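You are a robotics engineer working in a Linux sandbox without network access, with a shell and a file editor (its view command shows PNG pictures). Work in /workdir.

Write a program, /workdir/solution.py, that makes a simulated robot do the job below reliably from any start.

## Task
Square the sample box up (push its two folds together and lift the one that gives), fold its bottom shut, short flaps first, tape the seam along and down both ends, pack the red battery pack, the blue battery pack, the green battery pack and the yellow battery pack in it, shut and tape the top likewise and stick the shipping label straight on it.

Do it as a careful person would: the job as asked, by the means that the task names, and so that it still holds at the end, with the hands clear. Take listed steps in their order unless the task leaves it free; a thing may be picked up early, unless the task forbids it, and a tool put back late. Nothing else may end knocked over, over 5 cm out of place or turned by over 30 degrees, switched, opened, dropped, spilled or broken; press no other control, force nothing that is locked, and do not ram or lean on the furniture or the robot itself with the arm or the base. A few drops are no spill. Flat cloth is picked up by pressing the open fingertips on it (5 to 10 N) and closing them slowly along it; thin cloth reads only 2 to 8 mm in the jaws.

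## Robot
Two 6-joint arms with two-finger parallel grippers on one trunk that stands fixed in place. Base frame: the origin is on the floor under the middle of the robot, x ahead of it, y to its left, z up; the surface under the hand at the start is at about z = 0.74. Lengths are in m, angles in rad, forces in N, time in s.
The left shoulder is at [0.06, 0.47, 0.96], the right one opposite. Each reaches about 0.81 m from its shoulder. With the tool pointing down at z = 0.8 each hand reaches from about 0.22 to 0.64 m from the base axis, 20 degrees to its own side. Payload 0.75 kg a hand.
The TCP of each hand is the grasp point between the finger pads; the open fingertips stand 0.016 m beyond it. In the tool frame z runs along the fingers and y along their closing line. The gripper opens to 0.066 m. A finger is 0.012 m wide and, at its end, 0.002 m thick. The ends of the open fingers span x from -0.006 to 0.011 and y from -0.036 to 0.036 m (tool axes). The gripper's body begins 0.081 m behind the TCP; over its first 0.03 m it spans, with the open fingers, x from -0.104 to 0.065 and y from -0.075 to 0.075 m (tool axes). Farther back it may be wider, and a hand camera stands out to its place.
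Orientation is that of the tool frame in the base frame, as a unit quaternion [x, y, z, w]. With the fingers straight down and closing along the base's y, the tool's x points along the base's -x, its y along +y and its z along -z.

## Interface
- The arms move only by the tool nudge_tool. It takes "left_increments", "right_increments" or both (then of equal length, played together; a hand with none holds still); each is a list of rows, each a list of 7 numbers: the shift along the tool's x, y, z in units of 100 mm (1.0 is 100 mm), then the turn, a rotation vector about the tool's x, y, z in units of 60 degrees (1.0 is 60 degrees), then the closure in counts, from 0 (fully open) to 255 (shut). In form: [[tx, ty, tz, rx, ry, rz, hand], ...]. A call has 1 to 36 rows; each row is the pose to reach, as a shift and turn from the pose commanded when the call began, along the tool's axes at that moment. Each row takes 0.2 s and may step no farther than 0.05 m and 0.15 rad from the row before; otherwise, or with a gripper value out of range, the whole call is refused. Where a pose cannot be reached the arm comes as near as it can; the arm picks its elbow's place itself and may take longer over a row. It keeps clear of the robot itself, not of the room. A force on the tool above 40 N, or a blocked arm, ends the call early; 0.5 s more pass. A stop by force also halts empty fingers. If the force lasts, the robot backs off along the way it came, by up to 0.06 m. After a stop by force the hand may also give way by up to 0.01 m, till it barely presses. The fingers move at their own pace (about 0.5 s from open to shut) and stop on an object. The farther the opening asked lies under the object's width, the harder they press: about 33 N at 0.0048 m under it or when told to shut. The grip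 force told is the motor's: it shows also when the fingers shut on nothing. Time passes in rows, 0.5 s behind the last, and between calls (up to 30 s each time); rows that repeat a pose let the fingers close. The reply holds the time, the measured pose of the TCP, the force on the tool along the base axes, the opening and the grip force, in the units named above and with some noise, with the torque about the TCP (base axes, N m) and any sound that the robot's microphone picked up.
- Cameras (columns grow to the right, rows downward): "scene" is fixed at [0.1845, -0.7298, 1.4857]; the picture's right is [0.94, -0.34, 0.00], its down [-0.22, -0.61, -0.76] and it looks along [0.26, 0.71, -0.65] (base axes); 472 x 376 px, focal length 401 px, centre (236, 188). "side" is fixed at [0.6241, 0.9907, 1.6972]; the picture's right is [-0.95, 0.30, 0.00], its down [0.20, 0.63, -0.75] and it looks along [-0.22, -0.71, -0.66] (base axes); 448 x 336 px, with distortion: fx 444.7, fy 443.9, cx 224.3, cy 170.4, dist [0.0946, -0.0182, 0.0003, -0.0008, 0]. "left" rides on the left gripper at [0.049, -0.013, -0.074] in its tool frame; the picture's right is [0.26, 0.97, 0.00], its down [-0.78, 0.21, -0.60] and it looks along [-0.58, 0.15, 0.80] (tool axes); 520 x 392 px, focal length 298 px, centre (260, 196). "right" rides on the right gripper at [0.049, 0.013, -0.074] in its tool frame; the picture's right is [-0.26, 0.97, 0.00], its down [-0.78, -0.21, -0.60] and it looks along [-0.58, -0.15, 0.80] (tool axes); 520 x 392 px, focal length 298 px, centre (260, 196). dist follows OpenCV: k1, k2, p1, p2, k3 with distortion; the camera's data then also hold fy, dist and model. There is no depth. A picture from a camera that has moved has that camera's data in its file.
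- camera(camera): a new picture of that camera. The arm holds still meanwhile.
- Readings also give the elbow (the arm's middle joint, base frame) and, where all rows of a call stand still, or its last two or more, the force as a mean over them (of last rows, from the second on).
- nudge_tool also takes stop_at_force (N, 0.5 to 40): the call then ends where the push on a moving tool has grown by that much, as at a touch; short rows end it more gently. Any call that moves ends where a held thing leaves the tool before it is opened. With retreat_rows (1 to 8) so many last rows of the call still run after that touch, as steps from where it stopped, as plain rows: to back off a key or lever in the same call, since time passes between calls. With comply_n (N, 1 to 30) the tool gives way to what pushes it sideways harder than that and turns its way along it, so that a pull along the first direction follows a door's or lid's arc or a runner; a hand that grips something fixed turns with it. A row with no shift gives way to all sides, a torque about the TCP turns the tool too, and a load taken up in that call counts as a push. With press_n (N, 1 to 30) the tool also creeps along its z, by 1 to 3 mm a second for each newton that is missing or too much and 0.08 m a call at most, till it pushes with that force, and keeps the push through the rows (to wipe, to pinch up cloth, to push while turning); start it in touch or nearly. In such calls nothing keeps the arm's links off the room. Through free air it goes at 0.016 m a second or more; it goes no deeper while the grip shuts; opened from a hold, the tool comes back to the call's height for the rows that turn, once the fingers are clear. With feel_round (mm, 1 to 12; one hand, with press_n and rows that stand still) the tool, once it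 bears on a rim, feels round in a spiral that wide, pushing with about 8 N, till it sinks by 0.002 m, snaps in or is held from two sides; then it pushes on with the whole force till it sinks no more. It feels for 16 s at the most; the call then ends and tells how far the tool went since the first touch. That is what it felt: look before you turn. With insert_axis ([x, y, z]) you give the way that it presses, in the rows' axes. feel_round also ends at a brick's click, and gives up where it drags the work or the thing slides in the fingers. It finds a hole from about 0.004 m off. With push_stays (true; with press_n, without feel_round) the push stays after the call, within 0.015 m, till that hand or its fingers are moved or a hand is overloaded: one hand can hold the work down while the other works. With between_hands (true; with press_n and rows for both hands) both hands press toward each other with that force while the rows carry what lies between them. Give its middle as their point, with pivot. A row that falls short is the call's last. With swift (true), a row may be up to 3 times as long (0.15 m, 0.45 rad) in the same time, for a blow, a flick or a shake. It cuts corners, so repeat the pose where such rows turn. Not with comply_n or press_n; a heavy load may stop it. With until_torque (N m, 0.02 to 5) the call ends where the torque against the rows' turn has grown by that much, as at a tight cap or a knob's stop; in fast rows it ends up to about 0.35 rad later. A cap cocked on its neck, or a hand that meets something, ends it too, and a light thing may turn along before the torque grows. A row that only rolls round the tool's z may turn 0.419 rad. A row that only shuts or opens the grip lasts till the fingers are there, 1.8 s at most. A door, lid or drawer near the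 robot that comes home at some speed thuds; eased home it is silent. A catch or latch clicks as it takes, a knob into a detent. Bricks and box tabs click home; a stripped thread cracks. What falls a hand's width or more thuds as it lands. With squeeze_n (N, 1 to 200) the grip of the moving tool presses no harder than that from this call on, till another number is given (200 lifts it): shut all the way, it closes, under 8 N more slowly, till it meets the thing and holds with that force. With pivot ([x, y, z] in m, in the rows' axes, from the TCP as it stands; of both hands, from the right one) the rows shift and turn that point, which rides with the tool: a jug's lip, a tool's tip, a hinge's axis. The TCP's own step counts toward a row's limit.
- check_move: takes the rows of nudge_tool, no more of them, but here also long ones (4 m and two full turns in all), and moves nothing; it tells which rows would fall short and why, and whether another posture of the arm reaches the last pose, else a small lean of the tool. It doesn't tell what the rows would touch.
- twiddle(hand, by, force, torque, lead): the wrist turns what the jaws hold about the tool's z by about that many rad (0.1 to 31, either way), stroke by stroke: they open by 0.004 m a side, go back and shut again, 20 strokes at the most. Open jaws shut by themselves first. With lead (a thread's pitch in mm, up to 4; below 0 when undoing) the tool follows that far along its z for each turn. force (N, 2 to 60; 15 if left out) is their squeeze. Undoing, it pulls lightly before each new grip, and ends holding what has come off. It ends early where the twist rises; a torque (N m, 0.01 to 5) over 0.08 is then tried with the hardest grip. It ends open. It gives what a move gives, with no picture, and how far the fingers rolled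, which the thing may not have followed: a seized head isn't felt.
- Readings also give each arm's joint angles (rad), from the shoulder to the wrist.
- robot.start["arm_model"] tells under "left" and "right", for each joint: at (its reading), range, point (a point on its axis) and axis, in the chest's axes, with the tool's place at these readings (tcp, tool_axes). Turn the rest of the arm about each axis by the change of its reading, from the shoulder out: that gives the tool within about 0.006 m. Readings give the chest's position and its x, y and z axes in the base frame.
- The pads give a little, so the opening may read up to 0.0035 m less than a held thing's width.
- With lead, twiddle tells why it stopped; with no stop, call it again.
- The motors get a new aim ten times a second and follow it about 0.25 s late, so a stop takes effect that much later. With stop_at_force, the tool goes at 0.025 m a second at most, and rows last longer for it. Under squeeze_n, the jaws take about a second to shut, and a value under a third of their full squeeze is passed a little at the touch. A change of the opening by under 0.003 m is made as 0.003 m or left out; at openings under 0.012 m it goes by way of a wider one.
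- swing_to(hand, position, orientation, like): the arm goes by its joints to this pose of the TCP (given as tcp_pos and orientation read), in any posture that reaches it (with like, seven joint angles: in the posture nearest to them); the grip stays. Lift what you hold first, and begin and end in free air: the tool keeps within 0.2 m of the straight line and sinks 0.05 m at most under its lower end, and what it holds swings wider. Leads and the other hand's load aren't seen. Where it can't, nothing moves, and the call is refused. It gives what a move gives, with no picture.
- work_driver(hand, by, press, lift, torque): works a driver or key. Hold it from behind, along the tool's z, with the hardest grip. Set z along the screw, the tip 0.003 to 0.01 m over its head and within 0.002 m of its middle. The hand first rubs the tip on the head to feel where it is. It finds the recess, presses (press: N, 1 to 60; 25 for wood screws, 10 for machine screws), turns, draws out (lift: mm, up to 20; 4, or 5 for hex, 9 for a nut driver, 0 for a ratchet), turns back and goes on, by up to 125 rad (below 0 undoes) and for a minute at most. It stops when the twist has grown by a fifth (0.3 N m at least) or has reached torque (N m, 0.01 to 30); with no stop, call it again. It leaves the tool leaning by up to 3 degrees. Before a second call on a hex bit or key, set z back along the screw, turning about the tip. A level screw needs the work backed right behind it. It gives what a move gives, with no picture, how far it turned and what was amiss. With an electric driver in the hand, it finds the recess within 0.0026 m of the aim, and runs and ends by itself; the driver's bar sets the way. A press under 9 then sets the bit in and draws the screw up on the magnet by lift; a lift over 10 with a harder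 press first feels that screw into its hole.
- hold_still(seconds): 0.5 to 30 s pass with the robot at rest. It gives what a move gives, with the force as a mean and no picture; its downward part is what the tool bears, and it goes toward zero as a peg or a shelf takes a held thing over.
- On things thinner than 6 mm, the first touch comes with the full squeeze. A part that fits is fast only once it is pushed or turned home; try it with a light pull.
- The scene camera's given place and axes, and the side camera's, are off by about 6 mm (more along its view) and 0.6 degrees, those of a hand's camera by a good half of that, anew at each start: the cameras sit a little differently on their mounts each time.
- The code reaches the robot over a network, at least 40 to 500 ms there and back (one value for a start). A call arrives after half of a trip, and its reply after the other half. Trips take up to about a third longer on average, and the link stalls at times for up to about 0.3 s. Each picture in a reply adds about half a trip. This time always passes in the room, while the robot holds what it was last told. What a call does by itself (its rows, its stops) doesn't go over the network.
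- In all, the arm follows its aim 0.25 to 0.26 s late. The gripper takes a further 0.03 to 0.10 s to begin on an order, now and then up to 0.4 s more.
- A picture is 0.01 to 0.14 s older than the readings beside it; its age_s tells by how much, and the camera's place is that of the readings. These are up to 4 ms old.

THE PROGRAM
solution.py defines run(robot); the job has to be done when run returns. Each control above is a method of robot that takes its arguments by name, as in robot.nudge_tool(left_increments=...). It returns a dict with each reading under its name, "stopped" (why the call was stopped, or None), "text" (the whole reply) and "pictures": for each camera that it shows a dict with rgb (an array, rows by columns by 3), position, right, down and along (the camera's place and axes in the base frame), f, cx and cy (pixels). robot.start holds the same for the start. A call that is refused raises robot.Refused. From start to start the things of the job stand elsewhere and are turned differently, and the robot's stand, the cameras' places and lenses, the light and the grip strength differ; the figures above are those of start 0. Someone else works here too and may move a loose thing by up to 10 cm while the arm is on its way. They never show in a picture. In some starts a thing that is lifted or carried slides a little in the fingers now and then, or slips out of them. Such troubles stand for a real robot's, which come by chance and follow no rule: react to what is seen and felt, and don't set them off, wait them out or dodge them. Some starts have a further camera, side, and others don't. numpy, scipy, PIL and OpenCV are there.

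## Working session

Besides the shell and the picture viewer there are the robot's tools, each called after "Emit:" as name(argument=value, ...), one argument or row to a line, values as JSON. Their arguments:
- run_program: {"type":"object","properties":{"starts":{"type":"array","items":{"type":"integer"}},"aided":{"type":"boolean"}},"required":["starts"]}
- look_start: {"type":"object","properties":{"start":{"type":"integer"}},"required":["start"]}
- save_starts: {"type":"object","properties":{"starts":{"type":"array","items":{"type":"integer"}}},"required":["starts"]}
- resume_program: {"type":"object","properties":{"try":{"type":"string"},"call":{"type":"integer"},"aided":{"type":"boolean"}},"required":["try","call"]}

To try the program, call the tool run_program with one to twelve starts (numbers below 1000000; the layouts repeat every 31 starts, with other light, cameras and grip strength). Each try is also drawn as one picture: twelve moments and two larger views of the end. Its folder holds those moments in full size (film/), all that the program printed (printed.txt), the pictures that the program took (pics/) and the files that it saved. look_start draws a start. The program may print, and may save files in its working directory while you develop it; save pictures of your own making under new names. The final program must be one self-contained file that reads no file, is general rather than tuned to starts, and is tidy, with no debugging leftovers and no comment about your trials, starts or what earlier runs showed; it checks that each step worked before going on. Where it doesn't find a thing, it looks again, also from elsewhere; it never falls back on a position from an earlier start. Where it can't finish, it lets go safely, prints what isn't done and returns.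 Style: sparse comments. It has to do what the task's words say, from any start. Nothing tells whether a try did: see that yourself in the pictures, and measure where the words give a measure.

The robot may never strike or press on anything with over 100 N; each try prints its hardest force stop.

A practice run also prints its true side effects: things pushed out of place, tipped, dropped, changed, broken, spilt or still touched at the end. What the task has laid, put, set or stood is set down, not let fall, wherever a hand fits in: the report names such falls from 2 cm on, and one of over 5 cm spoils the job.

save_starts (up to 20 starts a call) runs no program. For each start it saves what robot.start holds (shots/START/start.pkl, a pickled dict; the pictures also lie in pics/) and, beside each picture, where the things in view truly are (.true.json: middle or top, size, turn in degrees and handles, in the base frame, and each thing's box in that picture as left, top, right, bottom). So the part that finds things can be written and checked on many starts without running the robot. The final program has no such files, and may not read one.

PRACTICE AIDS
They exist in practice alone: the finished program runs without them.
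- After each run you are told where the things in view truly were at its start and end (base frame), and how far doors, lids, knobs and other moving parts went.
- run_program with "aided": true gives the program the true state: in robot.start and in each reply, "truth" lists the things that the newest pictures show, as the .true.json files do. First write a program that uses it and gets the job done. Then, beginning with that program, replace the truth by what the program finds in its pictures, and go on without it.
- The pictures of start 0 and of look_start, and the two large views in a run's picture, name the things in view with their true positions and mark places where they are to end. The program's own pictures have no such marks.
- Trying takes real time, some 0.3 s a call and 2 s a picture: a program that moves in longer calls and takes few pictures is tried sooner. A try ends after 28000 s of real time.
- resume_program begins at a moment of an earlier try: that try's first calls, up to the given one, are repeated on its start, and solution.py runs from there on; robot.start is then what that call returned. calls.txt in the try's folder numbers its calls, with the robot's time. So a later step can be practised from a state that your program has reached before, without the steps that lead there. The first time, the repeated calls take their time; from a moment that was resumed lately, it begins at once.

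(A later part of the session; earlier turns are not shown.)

```bash
cd /workdir && cat p/a_kin.py p/b_rig.py
```

```text
"""Erects a flat sample box, tapes its bottom, packs four battery packs, tapes its top and labels it."""
from contextlib import suppress
from itertools import combinations, product

import cv2
import numpy as np
from scipy.optimize import least_squares
from scipy.spatial.transform import Rotation as Rot

HANDS = ('left', 'right')
SIDE = {'left': 1, 'right': -1}
OTHER = {'left': 'right', 'right': 'left'}
TABLE = 0.74
OPEN, SHUT = 0, 255
X, Y, Z = np.eye(3)
TIP = np.array([0.003, 0, 0.016])
rad = np.radians


class Trouble(Exception):
    pass


class FellShort(Trouble):
    pass


# ---------------------------------------------------------------- geometry

def unit(v):
    v = np.asarray(v, float)
    return v / np.linalg.norm(v, axis=-1, keepdims=True)


def turn(axis, angle):
    if np.ndim(angle):
        return Rot.from_rotvec(np.outer(angle, axis)).as_matrix()
    return cv2.Rodrigues(np.asarray(axis, float) * angle)[0]


def rotvec(R):
    return Rot.from_matrix(R).as_rotvec()


def pose(p, R=None):
    T = np.eye(4)
    T[:3, 3] = p
    if R is not None:
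        T[:3, :3] = R
    return T


def inv(T):
    return pose(-T[:3, :3].T @ T[:3, 3], T[:3, :3].T)


def apply(T, p):
    return np.asarray(p, float) @ T[:3, :3].T + T[:3, 3]


def shift(T, v):
    return pose(T[:3, 3] + v, T[:3, :3])


def about(p, R):
    return pose(p - R @ p, R)


def frame(z, y):
    z = unit(z)
    y = unit(np.asarray(y, float) - z * np.dot(y, z))
    return np.column_stack([np.cross(y, z), y, z])


def tip(p, z, y, at=TIP):
    """The tool pose that puts the fingertips at p."""
    R = frame(z, y)
    return pose(np.asarray(p) - R @ at, R)


def lean(way, degrees):
    return unit(way) * np.sin(rad(degrees)) - Z * np.cos(rad(degrees))


def flat(x, y, yaw, z=TABLE):
    return pose([x, y, z], turn(Z, yaw))


def plan(T):
    return np.array([T[0, 3], T[1, 3], np.arctan2(T[1, 0], T[0, 0])])


def blend(A, B, t):
    w = rotvec(A[:3, :3].T @ B[:3, :3])
    return pose(A[:3, 3] * (1 - t) + B[:3, 3] * t, A[:3, :3] @ turn(w, t))


def gap(A, B):
    return np.array([np.linalg.norm(A[:3, 3] - B[:3, 3]), np.linalg.norm(rotvec(A[:3, :3].T @ B[:3, :3]))])


def wrap(a, period=2 * np.pi):
    return (a + period / 2) % period - period / 2


def outside(block, points):
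    """Signed distance of points from a block, given as its pose and half sizes."""
    d = np.abs(apply(inv(block[0]), points)) - block[1]
    return np.linalg.norm(np.maximum(d, 0), axis=-1) + np.minimum(d.max(-1), 0)


def camera_pose(picture):
    return pose(picture['position'], frame(picture['along'], picture['down']))


FLIP = pose([0, 0, 0], turn(Z, np.pi))


# ---------------------------------------------------------------- arms

class Arm:
    """Waist, shoulder, elbow and a spherical wrist, with joint offsets, base error and the camera's place."""
    UPPER, CRANK, FORE, HAND = 0.30594, 0.1974, 0.30, 0.1998
    LOW = np.array([-3.054, -1.815, 0.32, -3.054, -1.832, -3.054])
    HIGH = np.array([3.054, 1.2217, 3.106, 3.054, 2.199, 3.054])
    STIFFNESS = np.array([72.0, 330, 220, 60, 65, 15])
    SAG = np.array([0, 0.0235, 0.025, 0.094, 0.07, 0])
    DRAG = np.array([0.0045, 0.0018, 0.006, 0.003, 0.0025, 0.005])
    LOADED_DRAG = np.array([0, 0.015, 0.007, 0.02, 0, 0])
    FINGER = np.array([[0.003, 0.002, 0.009, 0.007], [0.003, 0.007, -0.016, 0.015], [0.003, 0.012, -0.046, 0.022]])
    BODY = np.array([[0, -0.055, -0.087, 0.023], [0, 0.055, -0.087, 0.023], [0, 0, -0.095, 0.035],
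                     [0.046, 0, -0.092, 0.025], [-0.05, 0, -0.11, 0.024], [-0.083, 0, -0.115, 0.023],
                     [0, 0, -0.14, 0.04], [0, 0, -0.2, 0.045]])

    def __init__(self, hand):
        self.sign = -SIDE[hand]
        self.base = np.array([0.06, 0.47 * SIDE[hand], 0.96])
        self.offsets, self.mount, self.eye = np.zeros(6), np.eye(4), np.eye(4)
        self.point, self.free = TIP, 1
        self.carry()

    def carry(self, balls=(), weight=0.0, centre=TIP):
        self.cargo, self.weight, self.centre = np.reshape(balls, (-1, 4)), weight, centre

    def frames(self, q):
        q, s = q.T, self.sign
        R1 = turn(Z, s * q[0])
        elbow = self.base + (R1 @ turn(Y, q[1] + self.CRANK))[..., 2] * self.UPPER
        R3 = R1 @ turn(Y, q[1] + q[2])
        R4 = R3 @ turn(Z, s * q[3])
        return elbow, elbow + R3[..., 2] * self.FORE, R1, R3, R4, R4 @ turn(Y, q[4]) @ turn(Z, s * q[5])

    def fk(self, q):
        _, wrist, *_, R = self.frames(q)
        return pose(wrist + R[:, 2] * self.HAND, R)

    def joints(self, q):
        elbow, wrist, R1, R3, R4, R6 = self.frames(q)
        s = self.sign
        return (np.array([self.base, self.base, elbow, wrist, wrist, wrist]),
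                np.array([s * Z, R1[:, 1], R1[:, 1], s * R3[:, 2], R4[:, 1], s * R6[:, 2]]))

    def levers(self, q, point):
        """How a point on the tool moves with each joint."""
        points, axes = self.joints(q)
        return np.cross(axes, apply(self.fk(q), point) - points)

    def ik(self, T):
        s = self.sign
        w = T[:3, 3] - T[:3, 2] * self.HAND - self.base
        d = np.linalg.norm(w)
        if not 0.05 < d < self.UPPER + self.FORE - 1e-4:
            return []
        a = np.arccos((d * d + self.UPPER ** 2 - self.FORE ** 2) / (2 * d * self.UPPER))
        b = np.arccos((d * d + self.FORE ** 2 - self.UPPER ** 2) / (2 * d * self.FORE))
        yaw, slope = np.arctan2(w[1], w[0]), np.arctan2(np.hypot(w[0], w[1]), w[2])
        shoulder = slope - a - self.CRANK
        M = (turn(Z, yaw) @ turn(Y, slope + b)).T @ T[:3, :3]
        bend = np.arccos(np.clip(M[2, 2], -1, 1))
        return [np.array([s * yaw, shoulder, slope + b - shoulder, s * np.arctan2(k * M[1, 2], k * M[0, 2]),
                          k * bend, s * np.arctan2(k * M[2, 1], -k * M[2, 0])]) for k in (1, -1)]

    @staticmethod
    def nearest(postures, near):
        found = [near + wrap(q - near) for q in postures]
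        return min(found, key=lambda q: np.abs(q - near).sum(), default=None)

    def tool(self, q):
        return self.mount @ self.fk(q + self.offsets)

    def postures(self, T):
        return [wrap(q - self.offsets) for q in self.ik(inv(self.mount) @ T)]

    def margin(self, q):
        return min((q - self.LOW).min(), (self.HIGH - q).min())

    def track(self, q, poses):
        """The postures that lead from q through the poses, or None."""
        out = []
        for T in poses:
            q = self.nearest(self.postures(T), q)
            if q is None or self.margin(q) < 0:
                return None
            out.append(q)
        return np.array(out)

    def moved(self, q, by):
        """The posture with the fingertips moved and the wrist's joints left as they are."""
        q = q.copy()
        goal = apply(self.tool(q), TIP) + by
        for _ in range(6):
            q[:3] += np.linalg.solve(self.levers(q + self.offsets, TIP)[:3].T, goal - apply(self.tool(q), TIP))
        return q

    def lead(self, q, heading, force):
        """How far the command must lie ahead of the soft joints, for weight, friction and a force to be exerted."""
        points, axes = self.joints(q)
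        weight = self.levers(q, -0.11 * Z)[:, 2]
        for mass, k in ((0.6, 2), (0.4, 3)):
            weight[:k] += mass * np.cross(axes, points[k] - points)[:k, 2]
        torque = self.levers(q, self.point) @ force + self.levers(q, self.centre)[:, 2] * self.weight
        return weight * self.SAG + heading * (self.DRAG + np.abs(weight) * self.LOADED_DRAG) + torque / self.STIFFNESS

    def balls(self, Q, width, fingers=True):
        """Centres and radii of balls that cover the arm and its load, for each posture."""
        elbow, wrist, *_, R = self.frames(np.atleast_2d(Q) + self.offsets)
        finger = self.FINGER + [0, width / 2, 0, 0]
        hand = np.vstack([finger, finger * [1, -1, 1, 1], self.cargo, self.BODY]) if fingers else self.BODY
        t = np.linspace(0, 0.8, 5)[:, None]
        centres = np.concatenate([wrist[:, None] + (hand[:, :3] + Z * self.HAND) @ R.transpose(0, 2, 1),
                                  elbow[:, None] + (wrist - elbow)[:, None] * t], 1)
        return apply(self.mount, centres), np.r_[hand[:, 3], np.full(5, 0.042)]


class Rig:
    """Both arms, commanded in calibrated base coordinates, with a force that the fingertips are to exert."""

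    def __init__(self, robot):
        self.robot = robot
        self.arm = {h: Arm(h) for h in HANDS}
        self.q, self.width = {}, {}
        self.take(robot.start)
        self.sent, self.goal, self.trim, self.heading, self.push = {}, {}, {}, {}, {}
        self.grip = {h: OPEN for h in HANDS}
        self.blocks = {'platform': [(pose([0, 0, 0.44]), [0.185, 0.6, 0.405])],
                       'back row': [(pose([0.98, 0, 0.74]), [0.3, 1.0, 0.09]), (pose([1.03, 0, 0.74]), [0.3, 1.0, 0.3])]}
        self.lens = {}
        for h, arm in self.arm.items():
            self.lens[h] = arm.eye = inv(arm.fk(self.q[h])) @ camera_pose(robot.start['pictures'][h])
        self.floor = 0.86
        self.random = np.random.default_rng(0)
        self.adrift = set()
        for h in HANDS:
            self.restart(h, self.q[h])

    def restart(self, h, q):
        self.sent[h] = self.goal[h] = q
        self.trim[h], self.heading[h], self.push[h] = np.zeros(6), np.zeros(6), np.zeros(3)

    def take(self, reply):
        self.last = reply
        for h, arm in self.arm.items():
            rough = np.delete(reply[h + '_joint angles'], 2)
            T = pose(reply[h + '_tcp_pos'], Rot.from_quat(reply[h + '_orientation']).as_matrix())
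            q = arm.nearest(arm.ik(T), rough)
            self.q[h] = q if q is not None and np.abs(q - rough).max() < 0.01 else rough
            self.width[h] = reply[h + '_width']

    def now(self, h):
        return self.arm[h].tool(self.q[h])

    def aim(self, h):
        return self.arm[h].tool(self.goal[h])

    def miss(self, h):
        point = self.arm[h].point
        return apply(self.now(h), point) - apply(self.aim(h), point)

    def force(self, h):
        return np.array(self.last[h + '_wrist_force'])

    def commands(self, h, track, pushes):
        """The postures to command so that the soft joints follow the track."""
        out = [self.sent[h]]
        for q, push in zip(track, pushes):
            self.heading[h] = np.clip(self.heading[h] + (q - self.goal[h]) / 0.006, -1, 1)
            self.goal[h], self.push[h] = q, push
            out.append(q + self.trim[h] + self.arm[h].lead(q, self.heading[h], push))
        return np.array(out)

    def play(self, tracks, grips=None, pushes=None):
        """Runs joint tracks of equal length."""
        self.grip.update(grips or {})
        commands = {h: self.commands(h, track, pushes[h] if pushes else [self.push[h]] * len(track))
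                    for h, track in tracks.items()}
        sizes = np.max([[gap(self.arm[h].fk(a), self.arm[h].fk(b)) / [0.046, 0.14] for a, b in zip(Q, Q[1:])]
                        for h, Q in commands.items()], (0, 2))
        times = [(k, (i + 1) / n) for k, n in enumerate(sizes.astype(int) + 1) for i in range(n)]
        for first in range(0, len(times), 36):
            rows = {}
            for h, Q in commands.items():
                back, rows[h] = inv(self.arm[h].fk(self.sent[h])), []
                for k, t in times[first:first + 36]:
                    self.sent[h] = Q[k] * (1 - t) + Q[k + 1] * t
                    D = back @ self.arm[h].fk(self.sent[h])
                    rows[h].append(np.r_[D[:3, 3] * 10, rotvec(D[:3, :3]) * 3 / np.pi, self.grip[h]].tolist())
            self.call('nudge_tool', tracks, **{h + '_increments': rows[h] for h in rows})

    def call(self, control, hands, **arguments):
        """After a call that ends early, the commanded pose is known only roughly until the arm has swung."""
        try:
            self.take(getattr(self.robot, control)(**arguments))
            if self.last['stopped']:
                raise Trouble(self.last['stopped'])
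            if 'out of reach' in self.last['text']:
                raise FellShort('a pose was out of reach')
        except (Trouble, self.robot.Refused) as cause:
            for h in hands:
                self.restart(h, self.q[h])
                self.adrift.add(h)
            raise cause if isinstance(cause, Trouble) else Trouble(str(cause))

    def follow(self, paths, step=0.02, swing=0.08, rest=0):
        """Moves in straight lines through stations, each a pose or a (pose, force); both hands keep in step."""
        legs = {h: [(self.aim(h), self.push[h])] + [S if isinstance(S, tuple) else (S, np.zeros(3))
                                                    for S in (P if isinstance(P, list) else [P])]
                for h, P in paths.items()}
        poses, pushes = {h: [] for h in legs}, {h: [] for h in legs}
        for k in range(1, len(next(iter(legs.values())))):
            sizes = [(*gap(P[k - 1][0], P[k][0]), np.linalg.norm(P[k][1] - P[k - 1][1])) for P in legs.values()]
            n = max(1, int(np.ceil((np.array(sizes) / [step, swing, 3.0]).max() - 1e-6)))
            for (h, P), t in product(legs.items(), np.arange(1, n + 1) / n):
                poses[h].append(blend(P[k - 1][0], P[k][0], t))
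                pushes[h].append(P[k - 1][1] * (1 - t) + P[k][1] * t)
        tracks = {h: self.arm[h].track(self.goal[h], P + P[-1:] * rest) for h, P in poses.items()}
        for h, track in tracks.items():
            if track is None:
                raise Trouble('the %s hand cannot reach %s' % (h, poses[h][-1][:3, 3].round(2)))
        self.play(tracks, None, {h: F + F[-1:] * rest for h, F in pushes.items()})

    def sweep(self, h, *postures, grip=None, step=0.035):
        """Moves along straight lines in joint space."""
        arm, track = self.arm[h], [self.goal[h]]
        for q in postures:
            fine = np.linspace(track[-1], q, 9)
            sizes = [gap(arm.fk(a), arm.fk(b)) / [step, step * 3.3] for a, b in zip(fine, fine[1:])]
            n = max(1, int(np.ceil(8 * max(np.max(sizes), np.abs(fine[1] - fine[0]).max() / 0.16))))
            track += list(np.linspace(track[-1], q, n + 1)[1:])
        self.trim[h], self.push[h] = self.trim[h] * 0.5, np.zeros(3)
        self.play({h: track[1:]}, None if grip is None else {h: grip})

    def settle(self, *hands, tries=3, near=0.0012):
        """Trims the command until the readings agree with the goal."""
        for _ in range(tries):
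            off = [h for h in hands if (gap(self.now(h), self.aim(h)) > [near, near * 10]).any()]
            if not off:
                break
            for h in off:
                self.trim[h] = np.clip(self.trim[h] + 0.8 * (self.goal[h] - self.q[h]), -0.06, 0.06)
            self.play({h: [self.goal[h]] for h in off})

    def steer(self, h, free):
        """Trims away the error of the working point, except along the way in which it presses."""
        arm, e = self.arm[h], -self.miss(h)
        w = rotvec(self.aim(h)[:3, :3] @ self.now(h)[:3, :3].T)
        q = self.goal[h] + arm.offsets
        J = np.vstack([arm.levers(q, arm.point).T, 0.15 * arm.joints(q)[1].T])
        step = np.linalg.solve(J.T @ J + 1e-4 * np.eye(6), J.T @ np.r_[e - free * (e @ free), w * 0.15])
        self.trim[h] = np.clip(self.trim[h] + 0.7 * step, -0.06, 0.06)

    def wait(self, seconds):
        self.take(self.robot.hold_still(seconds=float(seconds)))

    def jaws(self, h, count):
        self.play({h: [self.goal[h]] * 2}, {h: count})

    def room(self, h, Q, floor=None, fingers=True, skip=()):
        """The least distance from things and from the other arm, for each posture."""
        centres, radii = self.arm[h].balls(Q, self.width[h], fingers)
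        d = centres[..., 2] - (self.floor if floor is None else floor)
        for name, blocks in self.blocks.items():
            for block in blocks * (name not in skip):
                d = np.minimum(d, outside(block, centres))
        if OTHER[h] not in skip:
            others, sizes = self.arm[OTHER[h]].balls(self.goal[OTHER[h]], self.width[OTHER[h]])
            d = np.minimum(d, (np.linalg.norm(centres[:, :, None] - others[0], axis=-1) - sizes).min(-1) - 0.005)
        return (d - radii).min(1)

    def route(self, h, q):
        """The shortest clear way found through a few random postures."""
        arm, start = self.arm[h], self.goal[h]
        ends = self.room(h, [start, q])

        def clear(way):
            Q = np.vstack([np.linspace(a, b, int(np.abs(b - a).max() / 0.04) + 2) for a, b in zip(way, way[1:])])
            need = np.min([end - 0.002 + 0.06 * np.abs(Q - e).max(1) for end, e in zip(ends, (start, q))], 0)
            return (self.room(h, Q) >= np.minimum(need, 0.025)).all()

        def between(t, spread):
            noise = self.random.normal(size=6) * [0.5, 0.5, 0.5, 1, 1, 0.7] - [0.4, 0.5, 0, 0, 0, 0]
            return np.clip(start + (q - start) * t + noise * spread, arm.LOW + 0.05, arm.HIGH - 0.05)

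        if clear([start, q]):
            return [q]
        for spread in (0.3, 0.6, 1.0, 1.5):
            ways = [[start, between(self.random.random(), spread), q] for _ in range(120)]
            ways += [[start, between(0.1, spread), between(0.9, spread), q] for _ in range(240)]
            for way in sorted(ways, key=lambda w: np.linalg.norm(np.diff(w, axis=0), axis=1).sum()):
                if self.room(h, way[1:-1]).min() > 0.015 and clear(way):
                    return way[1:]
        raise Trouble('there is no clear way for the %s hand' % h)

    def go(self, h, q, grip=None, step=0.035):
        """Moves through free air, by swinging the joints where the wrist does not follow."""
        with suppress(FellShort):
            self.sweep(h, *self.route(h, q), grip=grip, step=step)
        if np.abs(self.q[h] - q).max() > 0.3:
            self.restart(h, self.q[h])
            self.adrift.add(h)
        if h in self.adrift:
            for via in self.route(h, q):
                T = self.arm[h].fk(via)
                self.call('swing_to', [h], hand=h, position=T[:3, 3].tolist(), like=np.insert(via, 2, 0).tolist(),
                          orientation=Rot.from_matrix(T[:3, :3]).as_quat().tolist())
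                self.restart(h, via)
            self.adrift.remove(h)

    def choose(self, h, paths, costs=None, skip=()):
        """Of several paths, each starting in free air: the index of the easiest, its first posture and its cost."""
        arm, found = self.arm[h], []
        for k, path in enumerate(paths):
            path = path[:1] + [blend(A, B, t) for A, B in zip(path, path[1:])
                               for t in np.linspace(0, 1, 2 + int(gap(A, B)[1] / 0.5))[1:]]
            for q in arm.postures(path[0]):
                Q = arm.track(q, path)
                if Q is None:
                    continue
                air = self.room(h, Q[0], skip=[name for name in skip if name in HANDS])[0]
                body = self.room(h, Q, TABLE + 0.01, False, skip).min()
                cost = np.abs(q - self.goal[h]) @ [0.2, 0.2, 0.2, 0.3, 0.2, 0.15] + 0.3 * np.abs(Q[:, 3]).max()
                cost += 10 * max(0, 0.25 - arm.margin(Q)) + 5 * max(0, 0.35 - np.abs(Q[:, 4]).min())
                cost += 200 * max(0, 0.012 - min(air, body)) + 0.3 * np.abs(np.diff(Q[:, 3], prepend=q[3])).max()
                if min(air, body) > -0.004:
                    found.append((k, q, cost + (0 if costs is None else costs[k])))
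        if not found:
            raise Trouble('the %s hand cannot get to its work' % h)
        return min(found, key=lambda e: e[2])

    def enter(self, h, paths, grip=None, costs=None, skip=()):
        k, q, _ = self.choose(h, paths, costs, skip)
        self.go(h, q, grip)
        return k

    def park(self, h):
        self.go(h, np.array([0.35, -0.35, 1.75, 0, 1.65, 0.35]), OPEN)

    def shoot(self, h):
        """A picture with the fingers and the other arm masked out, and the posture that it was taken in."""
        arm, other = self.arm[h], OTHER[h]
        self.play({h: [self.goal[h]] * 3})
        picture = self.robot.camera(camera=h)['pictures'][h]
        q = arm.nearest(arm.ik(camera_pose(picture) @ inv(self.lens[h])), self.q[h])
        q = self.q[h] if q is None or np.abs(q - self.q[h]).max() > 0.05 else q
        view = View(picture, arm.tool(q) @ arm.eye)
        if self.grip[h] == OPEN:
            view.free *= arm.free
        centres, radii = self.arm[other].balls(self.q[other], self.width[other])
        depths = apply(inv(view.place), centres[0])[:, 2]
        for uv, radius, depth in zip(view.project(centres[0]), radii, depths):
            if depth > 0.05:
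                cv2.circle(view.free, tuple(map(int, uv)), int((radius + 0.01) / depth * view.f), 0, -1)
        return view, q

    def look(self, h, target, way=None, far=0.28):
        """A view of the target from a place that is easy to reach, if possible along the given way."""
        arm, paths, costs = self.arm[h], [], []
        sight = arm.eye[:3, :3] @ unit([0, -0.15, 1])
        for heading, pitch, more in product(np.arange(18) * np.pi / 9, (-20, -5, 10), (0, 0.06)):
            R = turn(Z, heading) @ frame(lean(X, pitch), Y)
            paths.append([pose(target - R @ (sight * (far + more) + arm.eye[:3, 3]), R)])
            costs.append(3 * more + (0.01 * pitch if way is None else 3 * np.linalg.norm(R @ sight - unit(way))))
        self.enter(h, paths, OPEN, costs)
        return self.shoot(h)[0]
```

```bash
cd /workdir && sed -n 1,480p p/e_job.py
```

```text
# ---------------------------------------------------------------- the job

PACKS = 'red', 'blue', 'green', 'yellow'
FLAT_STATION = np.array([0.375, -0.125, rad(-90)])
FOLD_STATION = np.array([0.365, -0.045, rad(90)])
TAPE_STATION = np.array([0.362, -0.04, 0])
PACK_STATION = np.array([0.365, -0.015, rad(2)])
WORK_AREA = flat(0.36, -0.14, 0), (0.15, 0.235, 1)
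OPEN_BOX = flat(*PACK_STATION), (0.114, 0.127, 1)
HALF_LENGTH, HALF_WIDTH = Carton.LONG + Carton.BOARD, Carton.WIDE + Carton.BOARD
SURVEY = {'left': [[-0.43, 0.46, 1.76, 1.05, 1.83, 0.33], [0.18, -0.12, 2.21, 1.17, 0.63, 0.8],
                   [-0.18, 0.9, 0.92, 1.21, 1.79, 1.51], [0.31, 0.81, 0.83, 1.1, 1.19, 1.62],
                   [1.19, 0.75, 0.73, -0.37, 1.66, 2.35], [1.32, 0.36, 1.27, -0.22, 1.68, 1.35],
                   [0.98, -0.1, 2.42, -1.92, 0.52, -0.39], [1.35, -0.42, 2.39, -1.03, 0.76, -1.27],
                   [1.3, 0.96, 0.66, -1.1, 1.85, -1.86], [0.21, 0.39, 1.34, 0.43, 1.64, -1.08],
                   [0.82, 0.19, 1.59, -0.26, 1.78, -0.61]],
          'right': [[0.54, -0.13, 2.4, 1.71, 0.45, -0.16], [0.04, 0.83, 0.81, 1.1, 1.87, 0.85],
                    [0.13, -0.11, 2.15, 0.74, 0.37, 2.58], [1.29, 0.08, 2.03, -0.75, 0.35, 2.57],
                    [0.34, 0.98, 0.52, 0.77, 1.58, 2.57], [1.33, 0.7, 0.57, -0.18, 1.93, 1.05],
                    [1.07, -0.03, 2.41, -1.97, 0.47, -0.27], [1.17, 0.98, 0.53, -0.93, 1.8, -1.09],
                    [0.99, 0.46, 1.28, -0.41, 1.92, -1.16], [0.27, 0.87, 0.76, 0.77, 1.8, -0.22],
                    [-0.09, 0.01, 1.77, 0.11, 1.45, 0.69]]}


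def up(T, height):
    return shift(T, Z * height)


def dots(half, spacing=0.02):
    """Points spread over a level rectangle."""
    return np.array(list(product(*[np.linspace(-w, w, int(2 * w / spacing) + 2) for w in half[:2]], [0])))


class Bench:
    """Where the things on the table are, as last seen."""

    def __init__(self, rig):
        self.rig, self.model, self.at = rig, {}, {}

    def note(self, name, model, x):
        self.model[name], self.at[name] = model, np.array(x, float)
        self.rig.blocks[name] = model.bulk(self.at[name])

    def place(self, name):
        return self.model[name].place(self.at[name])

    def scan(self):
        rig, shots = self.rig, []
        for h in HANDS:
            rig.park(h)
        for h in HANDS:
            for q in np.array(SURVEY[h]):
                if rig.room(h, q)[0] > 0:
                    rig.go(h, q)
                    view, q = rig.shoot(h)
                    shots.append((h, q, view))
            rig.park(h)
        return shots

    def survey(self):
        rig, shots = self.rig, self.scan()
        calibrate(rig.arm, shots)
        views = [view for *_, view in shots]
        things = {'box': (FlatCarton(), np.r_[FLAT_STATION, FlatCarton.REST]), 'gun': (Gun(), [0.45, -0.55, 0, 0]),
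                  'label': (Label(), [0.6, 0.1, 0, 0]), **{name: (Pack(name), [0.45, 0.1, 0, 0]) for name in PACKS}}
        fits = {name: model.fit(views, np.array(x, float), 0.45) for name, (model, x) in things.items()}
        heights = [snap(views, things[name][0], x, np.r_[0.01, 0.01, 0.1, 0.02, [0.002] * (len(x) - 4)],
                        (10, 7, 5, 3, 2, 2))[0][[0, 1, 3]] for name, (x, _) in fits.items()]
        self.level(np.array(heights), views)
        for name, (x, _) in fits.items():
            self.note(name, things[name][0], things[name][0].refine(views, x * (np.arange(len(x)) != 3))[0])
        grid, wood, seen = top_view(views, 'brown', TABLE, 0.005)
        bare = (wood > 0.6) & seen
        for name in ('box',) + PACKS:
            bare |= outside(rig.blocks[name][0], grid) < 0.012
        self.bare = cv2.distanceTransform(cv2.morphologyEx(bare.astype(np.uint8), cv2.MORPH_CLOSE, np.ones((3, 3))),
                                          cv2.DIST_L2, 5) * 0.005
        rig.floor = 0.79

    def level(self, heights, views):
        """Corrects the calibration so that the things lie on a level table at its height."""
        A = np.c_[np.ones(len(heights)), heights[:, 0] - 0.45, heights[:, 1]]
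        z, sx, sy = least_squares(lambda p: np.r_[(A @ p - heights[:, 2]) / 0.001, p / [0.02, 0.015, 0.015]],
                                  np.zeros(3), loss='soft_l1').x
        M = inv(up(about(np.array([0.45, 0, TABLE]), turn([sy, -sx, 0], 1)), z))
        for arm in self.rig.arm.values():
            arm.mount = M @ arm.mount
        for view in views:
            view.place = M @ view.place

    def find(self, name, *guesses, hands=HANDS):
        """Looks at a thing, from new places if need be; guesses are (model, parameters). Tells which one holds."""
        guesses = [(model, np.array(x, float)) for model, x in guesses or [(self.model[name], self.at[name])]]
        self.rig.blocks[name] = [block for model, x in guesses for block in model.bulk(x)]
        enough = guesses[0][0].enough
        for attempt in range(3):
            views = self.watch(*guesses[0], hands, attempt) if attempt < 2 else [view for *_, view in self.scan()]
            fits = [(*model.fit(views, x, 0.01), k) for k, (model, x) in enumerate(guesses)]
            x, score, k = max(fits, key=lambda fit: fit[1])
            if score < enough + 0.2:
                fits += [(*guesses[i][0].fit(views, guesses[i][1], 0.14 if attempt < 2 else 0.6), i)
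                         for i in {0, 1 % len(guesses), k, len(guesses) - 1}]
                x, score, k = max(fits, key=lambda fit: fit[1])
            if score > enough:
                self.note(name, guesses[k][0], x)
                return k
        raise Trouble('the %s is not to be seen' % name)

    def watch(self, model, x, hands, attempt):
        """A view for each of the hands from its side, by the other hand if it cannot get there."""
        target, far, views = model.place(x)[:3, 3], (0.24 if isinstance(model, Slab) else 0.37) + 0.04 * attempt, []
        for h, k in zip(hands, (1, -1)):
            way = lean([0.55 + k * (0.5 - attempt), -SIDE[h], 0], 35) if len(hands) > 1 or attempt else None
            if hands == [h, h]:
                way = lean([k, (0.6 * attempt - 0.3) * SIDE[h], 0], 16)
            try:
                views.append(self.rig.look(h, target, way, far))
            except Trouble:
                self.rig.park(h)
                views.append(self.rig.look(OTHER[h], target, way, far))
        return views

    def unmoved(self, name, h):
        """A last look from just over the thing."""
        view = self.rig.shoot(h)[0]
        model, before = self.model[name], self.at[name]
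        x, share = snap([view], model, before, model.spread * 0.3, (12, 8, 5, 3, 3))
        return share * model.likeness([view], x) > 0.6 * model.enough + 0.04 and np.linalg.norm((x - before)[:2]) < 0.005

    def room(self, points, skip=(), blocks=()):
        """How far points on the table are from the things."""
        blocks = list(blocks) + [block for name in self.model if name not in skip for block in self.rig.blocks[name]]
        return np.min([np.min([outside(block, points + Z * z) for z in (0.01, 0.075)], 0) for block in blocks], 0)

    def bareness(self, points):
        """How far points on the table are from its edges and from the things that are no part of the job."""
        return sample(self.bare, ((points - ground_map(TABLE, 0.005)[0, 0]) / 0.005)[..., 1::-1])


class Job:
    def __init__(self, robot):
        self.rig = Rig(robot)
        self.bench = Bench(self.rig)
        self.holding, self.packed, self.expected = {}, [], []

    def attempt(self, action, *args):
        for count in range(4):
            try:
                if count and 'box' in self.bench.at:
                    self.find_box()
                return action(*args)
            except Trouble as trouble:
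                print('trouble:', trouble)
                self.recover()
        raise Trouble('four attempts have failed')

    def recover(self):
        """Sets down what is held and takes the hands away."""
        for h in HANDS:
            self.rig.arm[h].point = TIP
            with suppress(Trouble):
                self.lift(h)
        for h in HANDS:
            with suppress(Trouble):
                if h in self.holding:
                    self.holding.pop(h)()
                self.rig.park(h)

    def lift(self, h):
        rig = self.rig
        for rise in (0.1, 0.05, 0.02):
            q = rig.arm[h].moved(rig.goal[h], rise * unit(Z - 0.5 * rig.aim(h)[:3, 2] * [1, 1, 0]))
            if rig.arm[h].margin(q) > 0:
                return rig.sweep(h, q, step=0.015)

    # ------------------------------------------------------------ packs

    def nearer(self, point):
        return min(HANDS, key=lambda h: np.linalg.norm(point - self.rig.arm[h].base))

    def find_pack(self, name):
        """It may also lie higher or lower than was thought."""
        bench = self.bench
        heights = [bench.model[name].height] + [Pack.THICK * k for k in (1, 2, 3)]
        heights = [z for k, z in enumerate(heights) if k == 0 or abs(z - heights[0]) > 0.01]
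        bench.find(name, *[(Pack(name, z), bench.at[name]) for z in heights], hands=[self.nearer(bench.place(name)[:3, 3])] * 2)

    def grips(self, name, pitches):
        """Tool poses relative to the pack, and their costs."""
        P = self.bench.place(name)
        for pitch, k, along in product(pitches, (1, -1), (0, -0.015, 0.015)):
            tips = apply(P, [[along + x, y, -0.01] for x in (-0.008, 0.008) for y in (-0.038, 0.038)])
            crowding = max(0, 0.006 - self.bench.room(tips, [name]).min())
            yield tip([along, 0, -0.005], lean(X, pitch), k * Y), abs(pitch) / 40 + 25 * abs(along) + 150 * crowding

    def upright_reach(self, points, h):
        return np.linalg.norm((points - self.rig.arm[h].base)[..., :2], axis=-1) < 0.57

    def free_spots(self, name, h):
        """Costs, poses and heights for a pack out of the way of the work and in easy reach."""
        bench, here = self.bench, self.at(name)
        spots = np.array(list(product(np.arange(0.23, 0.62, 0.01), np.arange(-0.4, 0.45, 0.01), np.arange(6) * np.pi / 6)))
        spots = spots[self.upright_reach(spots * [1, 1, 0], h) & (outside(OPEN_BOX, spots * [1, 1, 0]) > 0.09)]
        body, fingers = (local @ turn(Z, spots[:, 2]).transpose(0, 2, 1) + (spots * [1, 1, 0] + Z * TABLE)[:, None]
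                         for local in (dots(bench.model[name].half), dots((0.008, 0.04), 1)))
        room = np.min([bench.room(body, [name], [WORK_AREA]).min(1), bench.bareness(body).min(1) - 0.003,
                       bench.room(fingers, [name]).min(1), bench.bareness(fingers).min(1)], 0)
        cost = np.linalg.norm(spots[:, :2] - here[:2], axis=1) + 0.01 * np.abs(wrap(spots[:, 2] - here[2], np.pi))
        cost += 6 * np.maximum(0, 0.015 - room)
        found = [(cost[k], spots[k], Pack.THICK) for k in np.argsort(cost) if room[k] > 0.003][:24:6]
        for base in PACKS[PACKS.index(name) + 1:]:
            x, height = self.at(base), bench.model[base].height + Pack.THICK
            if not self.in_the_way(base) and self.upright_reach(x * [1, 1, 0], h) and not self.covered(base):
                found.append((0.1 + 10 * height + 3 * max(0, 0.2 - x[1]), x, height))
        return found

    def covered(self, name):
        return any(self.bench.model[other].height > self.bench.model[name].height
                   and np.linalg.norm(self.at(other)[:2] - self.at(name)[:2]) < 0.03 for other in PACKS)

    def at(self, name):
        return self.bench.at[name][:3]

    def in_the_way(self, name):
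        P = self.bench.place(name)
        return outside(WORK_AREA, apply(P, dots(self.bench.model[name].half))).min() < 0 or outside(OPEN_BOX, P[:3, 3]) < 0.08

    def easiest(self, options, skip=()):
        """Of options (hand, path, cost, ...): the one that is easiest to do, and its first posture."""
        found = []
        for h in HANDS:
            own = [option for option in options if option[0] == h]
            try:
                k, q, cost = self.rig.choose(h, [option[1] for option in own], [option[2] for option in own],
                                             (*skip, OTHER[h]))
                found.append((cost, own[k], q))
            except Trouble:
                pass
        return min(found, key=lambda e: e[0])[1:] if found else (None, None)

    def approach(self, name, option, q):
        """Brings the hand to the second pose of its path and checks that the thing is still there."""
        rig, (h, path, *_) = self.rig, option
        rig.park(OTHER[h])
        rig.go(h, q, OPEN)
        rig.follow({h: path[1]})
        rig.settle(h)
        if self.bench.unmoved(name, h):
            return True
        rig.follow({h: path[0]})
        return False

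    def carry(self, name, option, q):
        """Takes a pack along a path: over, near, grip, ..., near, down. Tells whether it was there to be taken."""
        rig, (h, path, _, model, x) = self.rig, option
        if not self.approach(name, option, q):
            return False
        rig.follow({h: path[2]}, step=0.01)
        rig.settle(h, tries=1, near=0.002)
        rig.jaws(h, SHUT)
        held = inv(path[2]) @ self.bench.place(name)

        def gripped():
            return 0.044 < rig.width[h] < 0.056

        def set_down(*way):
            for T in way[:-1]:
                if not gripped():
                    raise Trouble('the %s pack is not in the fingers' % name)
                rig.follow({h: T})
            rig.settle(h)
            rig.follow({h: up(way[-1], -0.002)}, step=0.004, rest=1)

        def let_go():
            rig.arm[h].carry()
            rig.jaws(h, OPEN)

        rig.arm[h].carry([[k * 0.035, 0, 0.01, 0.032] for k in (-1, 0, 1)], 1.8)
        try:
            set_down(*path[3:])
        except Trouble as trouble:
            print('trouble:', trouble)
            rig.wait(1)
            if gripped():
                set_down(*[up(T, 0.925 - T[2, 3]) for T in (rig.aim(h), path[2])], up(path[2], 0.008), path[2])
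            self.bench.note(name, self.bench.model[name], np.r_[plan(rig.now(h) @ held), 0])
            let_go()
            self.lift(h)
            return False
        self.bench.note(name, model, np.r_[x, 0])
        let_go()
        rig.follow({h: path[-2:-4:-1]})
        return True

    def set_aside(self, name):
        P, options = self.bench.place(name), []
        level = TABLE + 0.03 + max(self.bench.model[other].height for other in PACKS if other not in self.packed)
        grips = list(self.grips(name, (0, -12, 12, -25, 25, -40, 40)))
        for h in HANDS:
            for cost, x, height in self.free_spots(name, h):
                x = np.r_[x[:2], self.at(name)[2] + wrap(x[2] - self.at(name)[2], np.pi)]
                D = flat(*x, TABLE + height - Pack.THICK / 2)
                if self.bench.room(np.linspace(P[:3, 3], D[:3, 3], 9) * [1, 1, 0] + Z * TABLE, ('box', 'gun') + PACKS).min() < 0.04:
                    cost += 1
                for L, more in grips:
                    A, E = P @ L, D @ L
                    high = [up(T, level - S[2, 3]) for T, S in ((A, P), (E, D))]
                    options.append((h, [up(A, 0.08), up(A, 0.035), A, *high, up(E, 0.008), E], 4 * cost + more,
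                                    Pack(name, height), x))
        option, q = self.easiest(options, [name])
        if option:
            return self.carry(name, option, q)
        goals = sorted((spot for h in HANDS for spot in self.free_spots(name, h) if spot[2] < 0.03), key=lambda e: e[0])
        if not goals:
            raise Trouble('there is no room for the %s pack' % name)
        return self.drag(name, [goals[0][1]], np.pi)

    def tidy(self, needed):
        """Sets packs aside, the last to be packed first, so that they can lie on one another if room is short."""
        for _ in range(12):
            names = [name for name in PACKS[::-1] if needed(name) and not self.covered(name)]
            if not names:
                return
            name = next((name for name in names if any(self.free_spots(name, h) for h in HANDS)), None)
            if name is None:
                raise Trouble('there is no room for the packs')
            self.find_pack(name)
            if needed(name) and self.set_aside(name):
                self.find_pack(name)
        raise Trouble('the packs cannot be set aside')

    def far_off(self, name):
        x = self.at(name) * [1, 1, 0]
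        return min(np.linalg.norm((x - arm.base)[:2]) for arm in self.rig.arm.values()) > 0.585

    def pack(self, name):
        """The packs go crosswise in one stack, between the short flaps."""
        bench = self.bench
        if self.in_box(name):
            return
        self.find_box()
        top, a, b = self.rim()
        model = Pack(name, Carton.BOARD + Pack.THICK * (len(self.packed) + 1))
        x = np.r_[top[:2], np.arctan2(b[1], b[0])]
        for _ in range(4):
            self.find_pack(name)
            options = []
            for h, k, (L, cost) in product(HANDS, (1, -1), self.grips(name, [0])):
                A = bench.place(name) @ L
                D = tip(np.r_[top[:2], TABLE + model.height - 0.015], -Z, k * a)
                over = [up(shift(D, b * SIDE[h] * y), z - D[2, 3]) for y, z in ((0.07, 0.935), (0, 0.875))]
                out = up(shift(A, (self.rig.arm[h].base - A[:3, 3]) * [0.08, 0.08, 0]), 0.925 - A[2, 3])
                options.append((h, [up(A, 0.08), up(A, 0.035), A, up(A, 0.05), out, *over, up(D, 0.008), D], cost, model, x))
            option, q = self.easiest(options, [name])
            if not option:
                self.set_aside(name)
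            elif self.carry(name, option, q):
                self.rig.follow({option[0]: option[1][5]})
            if self.in_box(name):
                return
        raise Trouble('the %s pack cannot be packed' % name)

    def in_box(self, name):
        """Looks into the box if the pack was last known to be near it."""
        middle = flat(*self.at('box'), TABLE + 0.05)
        if np.linalg.norm((self.at(name) - self.at('box'))[:2]) < 0.16:
            view = self.rig.look('left', middle[:3, 3], -Z, 0.3)
            points = apply(middle, dots((0.1, 0.065), 0.004))
            if sample(shade(view.rgb, name) * view.free, view.project(points)).mean() > 0.04:
                self.packed.append(name)
                self.rig.blocks[name] = []
        return name in self.packed

    def drag(self, name, stations, period=2 * np.pi):
        """Slides a flat thing by pressing the open fingertips on it."""
        rig, here = self.rig, self.at(name)
        height = TABLE + self.bench.model[name].height
        stations = [here] + [np.r_[x[:2], here[2] + wrap(x[2] - here[2], period)] for x in stations]
        options = []
        for h, tilt, k in product(HANDS, (0, -18, 18, -35, 35, -43, 43, -50, 50), (1, -1)):
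            way = [flat(*x, height) @ tip([0, 0, 0], lean(Y, tilt), k * X) for x in stations]
            options.append((h, [up(way[0], 0.08), up(way[0], 0.035), *way, up(way[-1], 0.07)], abs(tilt) / 25))
        option, q = self.easiest(options, [name])
        if not option:
            raise Trouble('the %s is out of reach' % name)
        if not self.approach(name, option, q):
            return False
        h, path, _ = option
        rig.follow({h: [path[2], (path[2], -7 * Z)]}, step=0.006)
        for A, B in zip(path[2:], path[3:-1]):
            force = 3 * unit(B[:3, 3] - A[:3, 3] + 1e-9) - 7 * Z
            rig.follow({h: [(A, force), (B, force)]}, step=0.01, swing=0.05)
        rig.follow({h: path[-2:]}, step=0.012)
        self.bench.note(name, self.bench.model[name], np.r_[stations[-1], self.bench.at[name][3:]])
        return True

    # ------------------------------------------------------------ the box

    def find_box(self):
        """Tells apart what the last action was expected to bring about and the state before it."""
        self.bench.find('box', *self.expected, (self.bench.model['box'], self.bench.at['box']))
        self.expected = []

    def flaps(self):
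        return np.degrees(self.bench.at['box'][5:])

    def expect(self, long=None, short=None):
        x = self.bench.at['box'].copy()
        for k, angle in ((5, long), (7, short)):
            if angle is not None:
                x[k:k + 2] = rad(angle)
        self.expected = [(self.bench.model['box'], x)]

    def rim(self):
        """The middle of the upright box at the height of the long flaps' hinges, its length and its width axis."""
        B = self.bench.place('box')
        return B[:3, 3] + Z * Carton.RIM, B[:3, 0], B[:3, 1]

    def bring_box(self):
        goal = FLAT_STATION + Y * np.clip(self.at('gun')[1] + 0.46, -0.06, 0)
        for attempt in range(6):
            self.find_box()
            here = self.at('box')
            if (np.abs(here - goal) < [0.014, 0.018, 0.26 + 0.03 * attempt]).all():
                return
            beyond = goal + (goal - here) * [0.04, 0.08, 0] + Z * np.clip(goal[2] - here[2], -0.2, 0.2)
            ways = [[here + (beyond - here) * share, beyond]
                    for share in ([0.5, 0.5, 0.5], [0.9, 0.1, 0.9], [0.1, 0.9, 0.1], [0.9, 0.1, 0.1], [0.3, 0.3, 0.9])]

            def room(way):
                poses = [flat(*x) for a, b in zip([here] + way, way) for x in np.linspace(a, b, 7)[1:]]
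                points = np.vstack([apply(T, dots((0.187, 0.121), 0.03)) for T in poses])
                return min(0.02, self.bench.room(points, ['box']).min())

            self.drag('box', max(ways, key=room))
        raise Trouble('the flat box does not come to its place')

    def choices(self, paths):
        return {h: self.rig.choose(h, paths[h], None, ('box', OTHER[h])) for h in HANDS}

    def both(self, paths, grips):
        """Brings both hands to the starts of their paths, each given as a list of choices; tells which were taken."""
        rig, before = self.rig, self.at('box')
        for checked in (False, True):
            chosen = self.choices(paths)
            if rig.room('left', chosen['left'][1])[0] < min(0.04, rig.room('left', chosen['left'][1], skip=['right'])[0]):
                rig.park('right')
            for h, grip in zip(HANDS, grips):
                rig.go(h, chosen[h][1], grip)
            if checked or any(self.bench.unmoved('box', h) for h in HANDS):
                return {h: chosen[h][0] for h in HANDS}
            self.find_box()
            if (np.abs(self.at('box') - before) > [0.005, 0.005, 0.04]).any():
                raise Trouble('the box has been moved')

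    def square(self):
        for attempt in range(5):
            x = self.bench.at['box']
            if -9 < np.degrees(x[4]) < 3.5 + attempt:
                return
            if x[4] > rad(80):
                self.bench.note('box', FlatCarton(), np.r_[x[:3], FlatCarton.REST])
                if np.abs(x[:2] - FLAT_STATION[:2]).max() > 0.07 or attempt > 1:
                    self.bring_box()
            self.bend_box()
        raise Trouble('the box is not square')

    def bend_box(self):
        """The left hand stops one fold; the right pushes the other up, then holds the box bent past square."""
        rig, x = self.rig, self.bench.at['box']
        s, first = turn(Z, x[2]) @ X, 90 - np.degrees(x[4])
        c = np.r_[x[:2], TABLE] - s * Carton.WIDE * np.sin(x[4])

        def stop(d, z):
            return tip(c + s * (d - Carton.LONG) + Z * z, lean(s, 35), -s, TIP - 0.001 * Y)

        def fold(angle):
            return c + s * (Carton.LONG + 0.15 * np.cos(rad(angle))) + Z * (Carton.BOARD + 0.15 * np.sin(rad(angle)))
```

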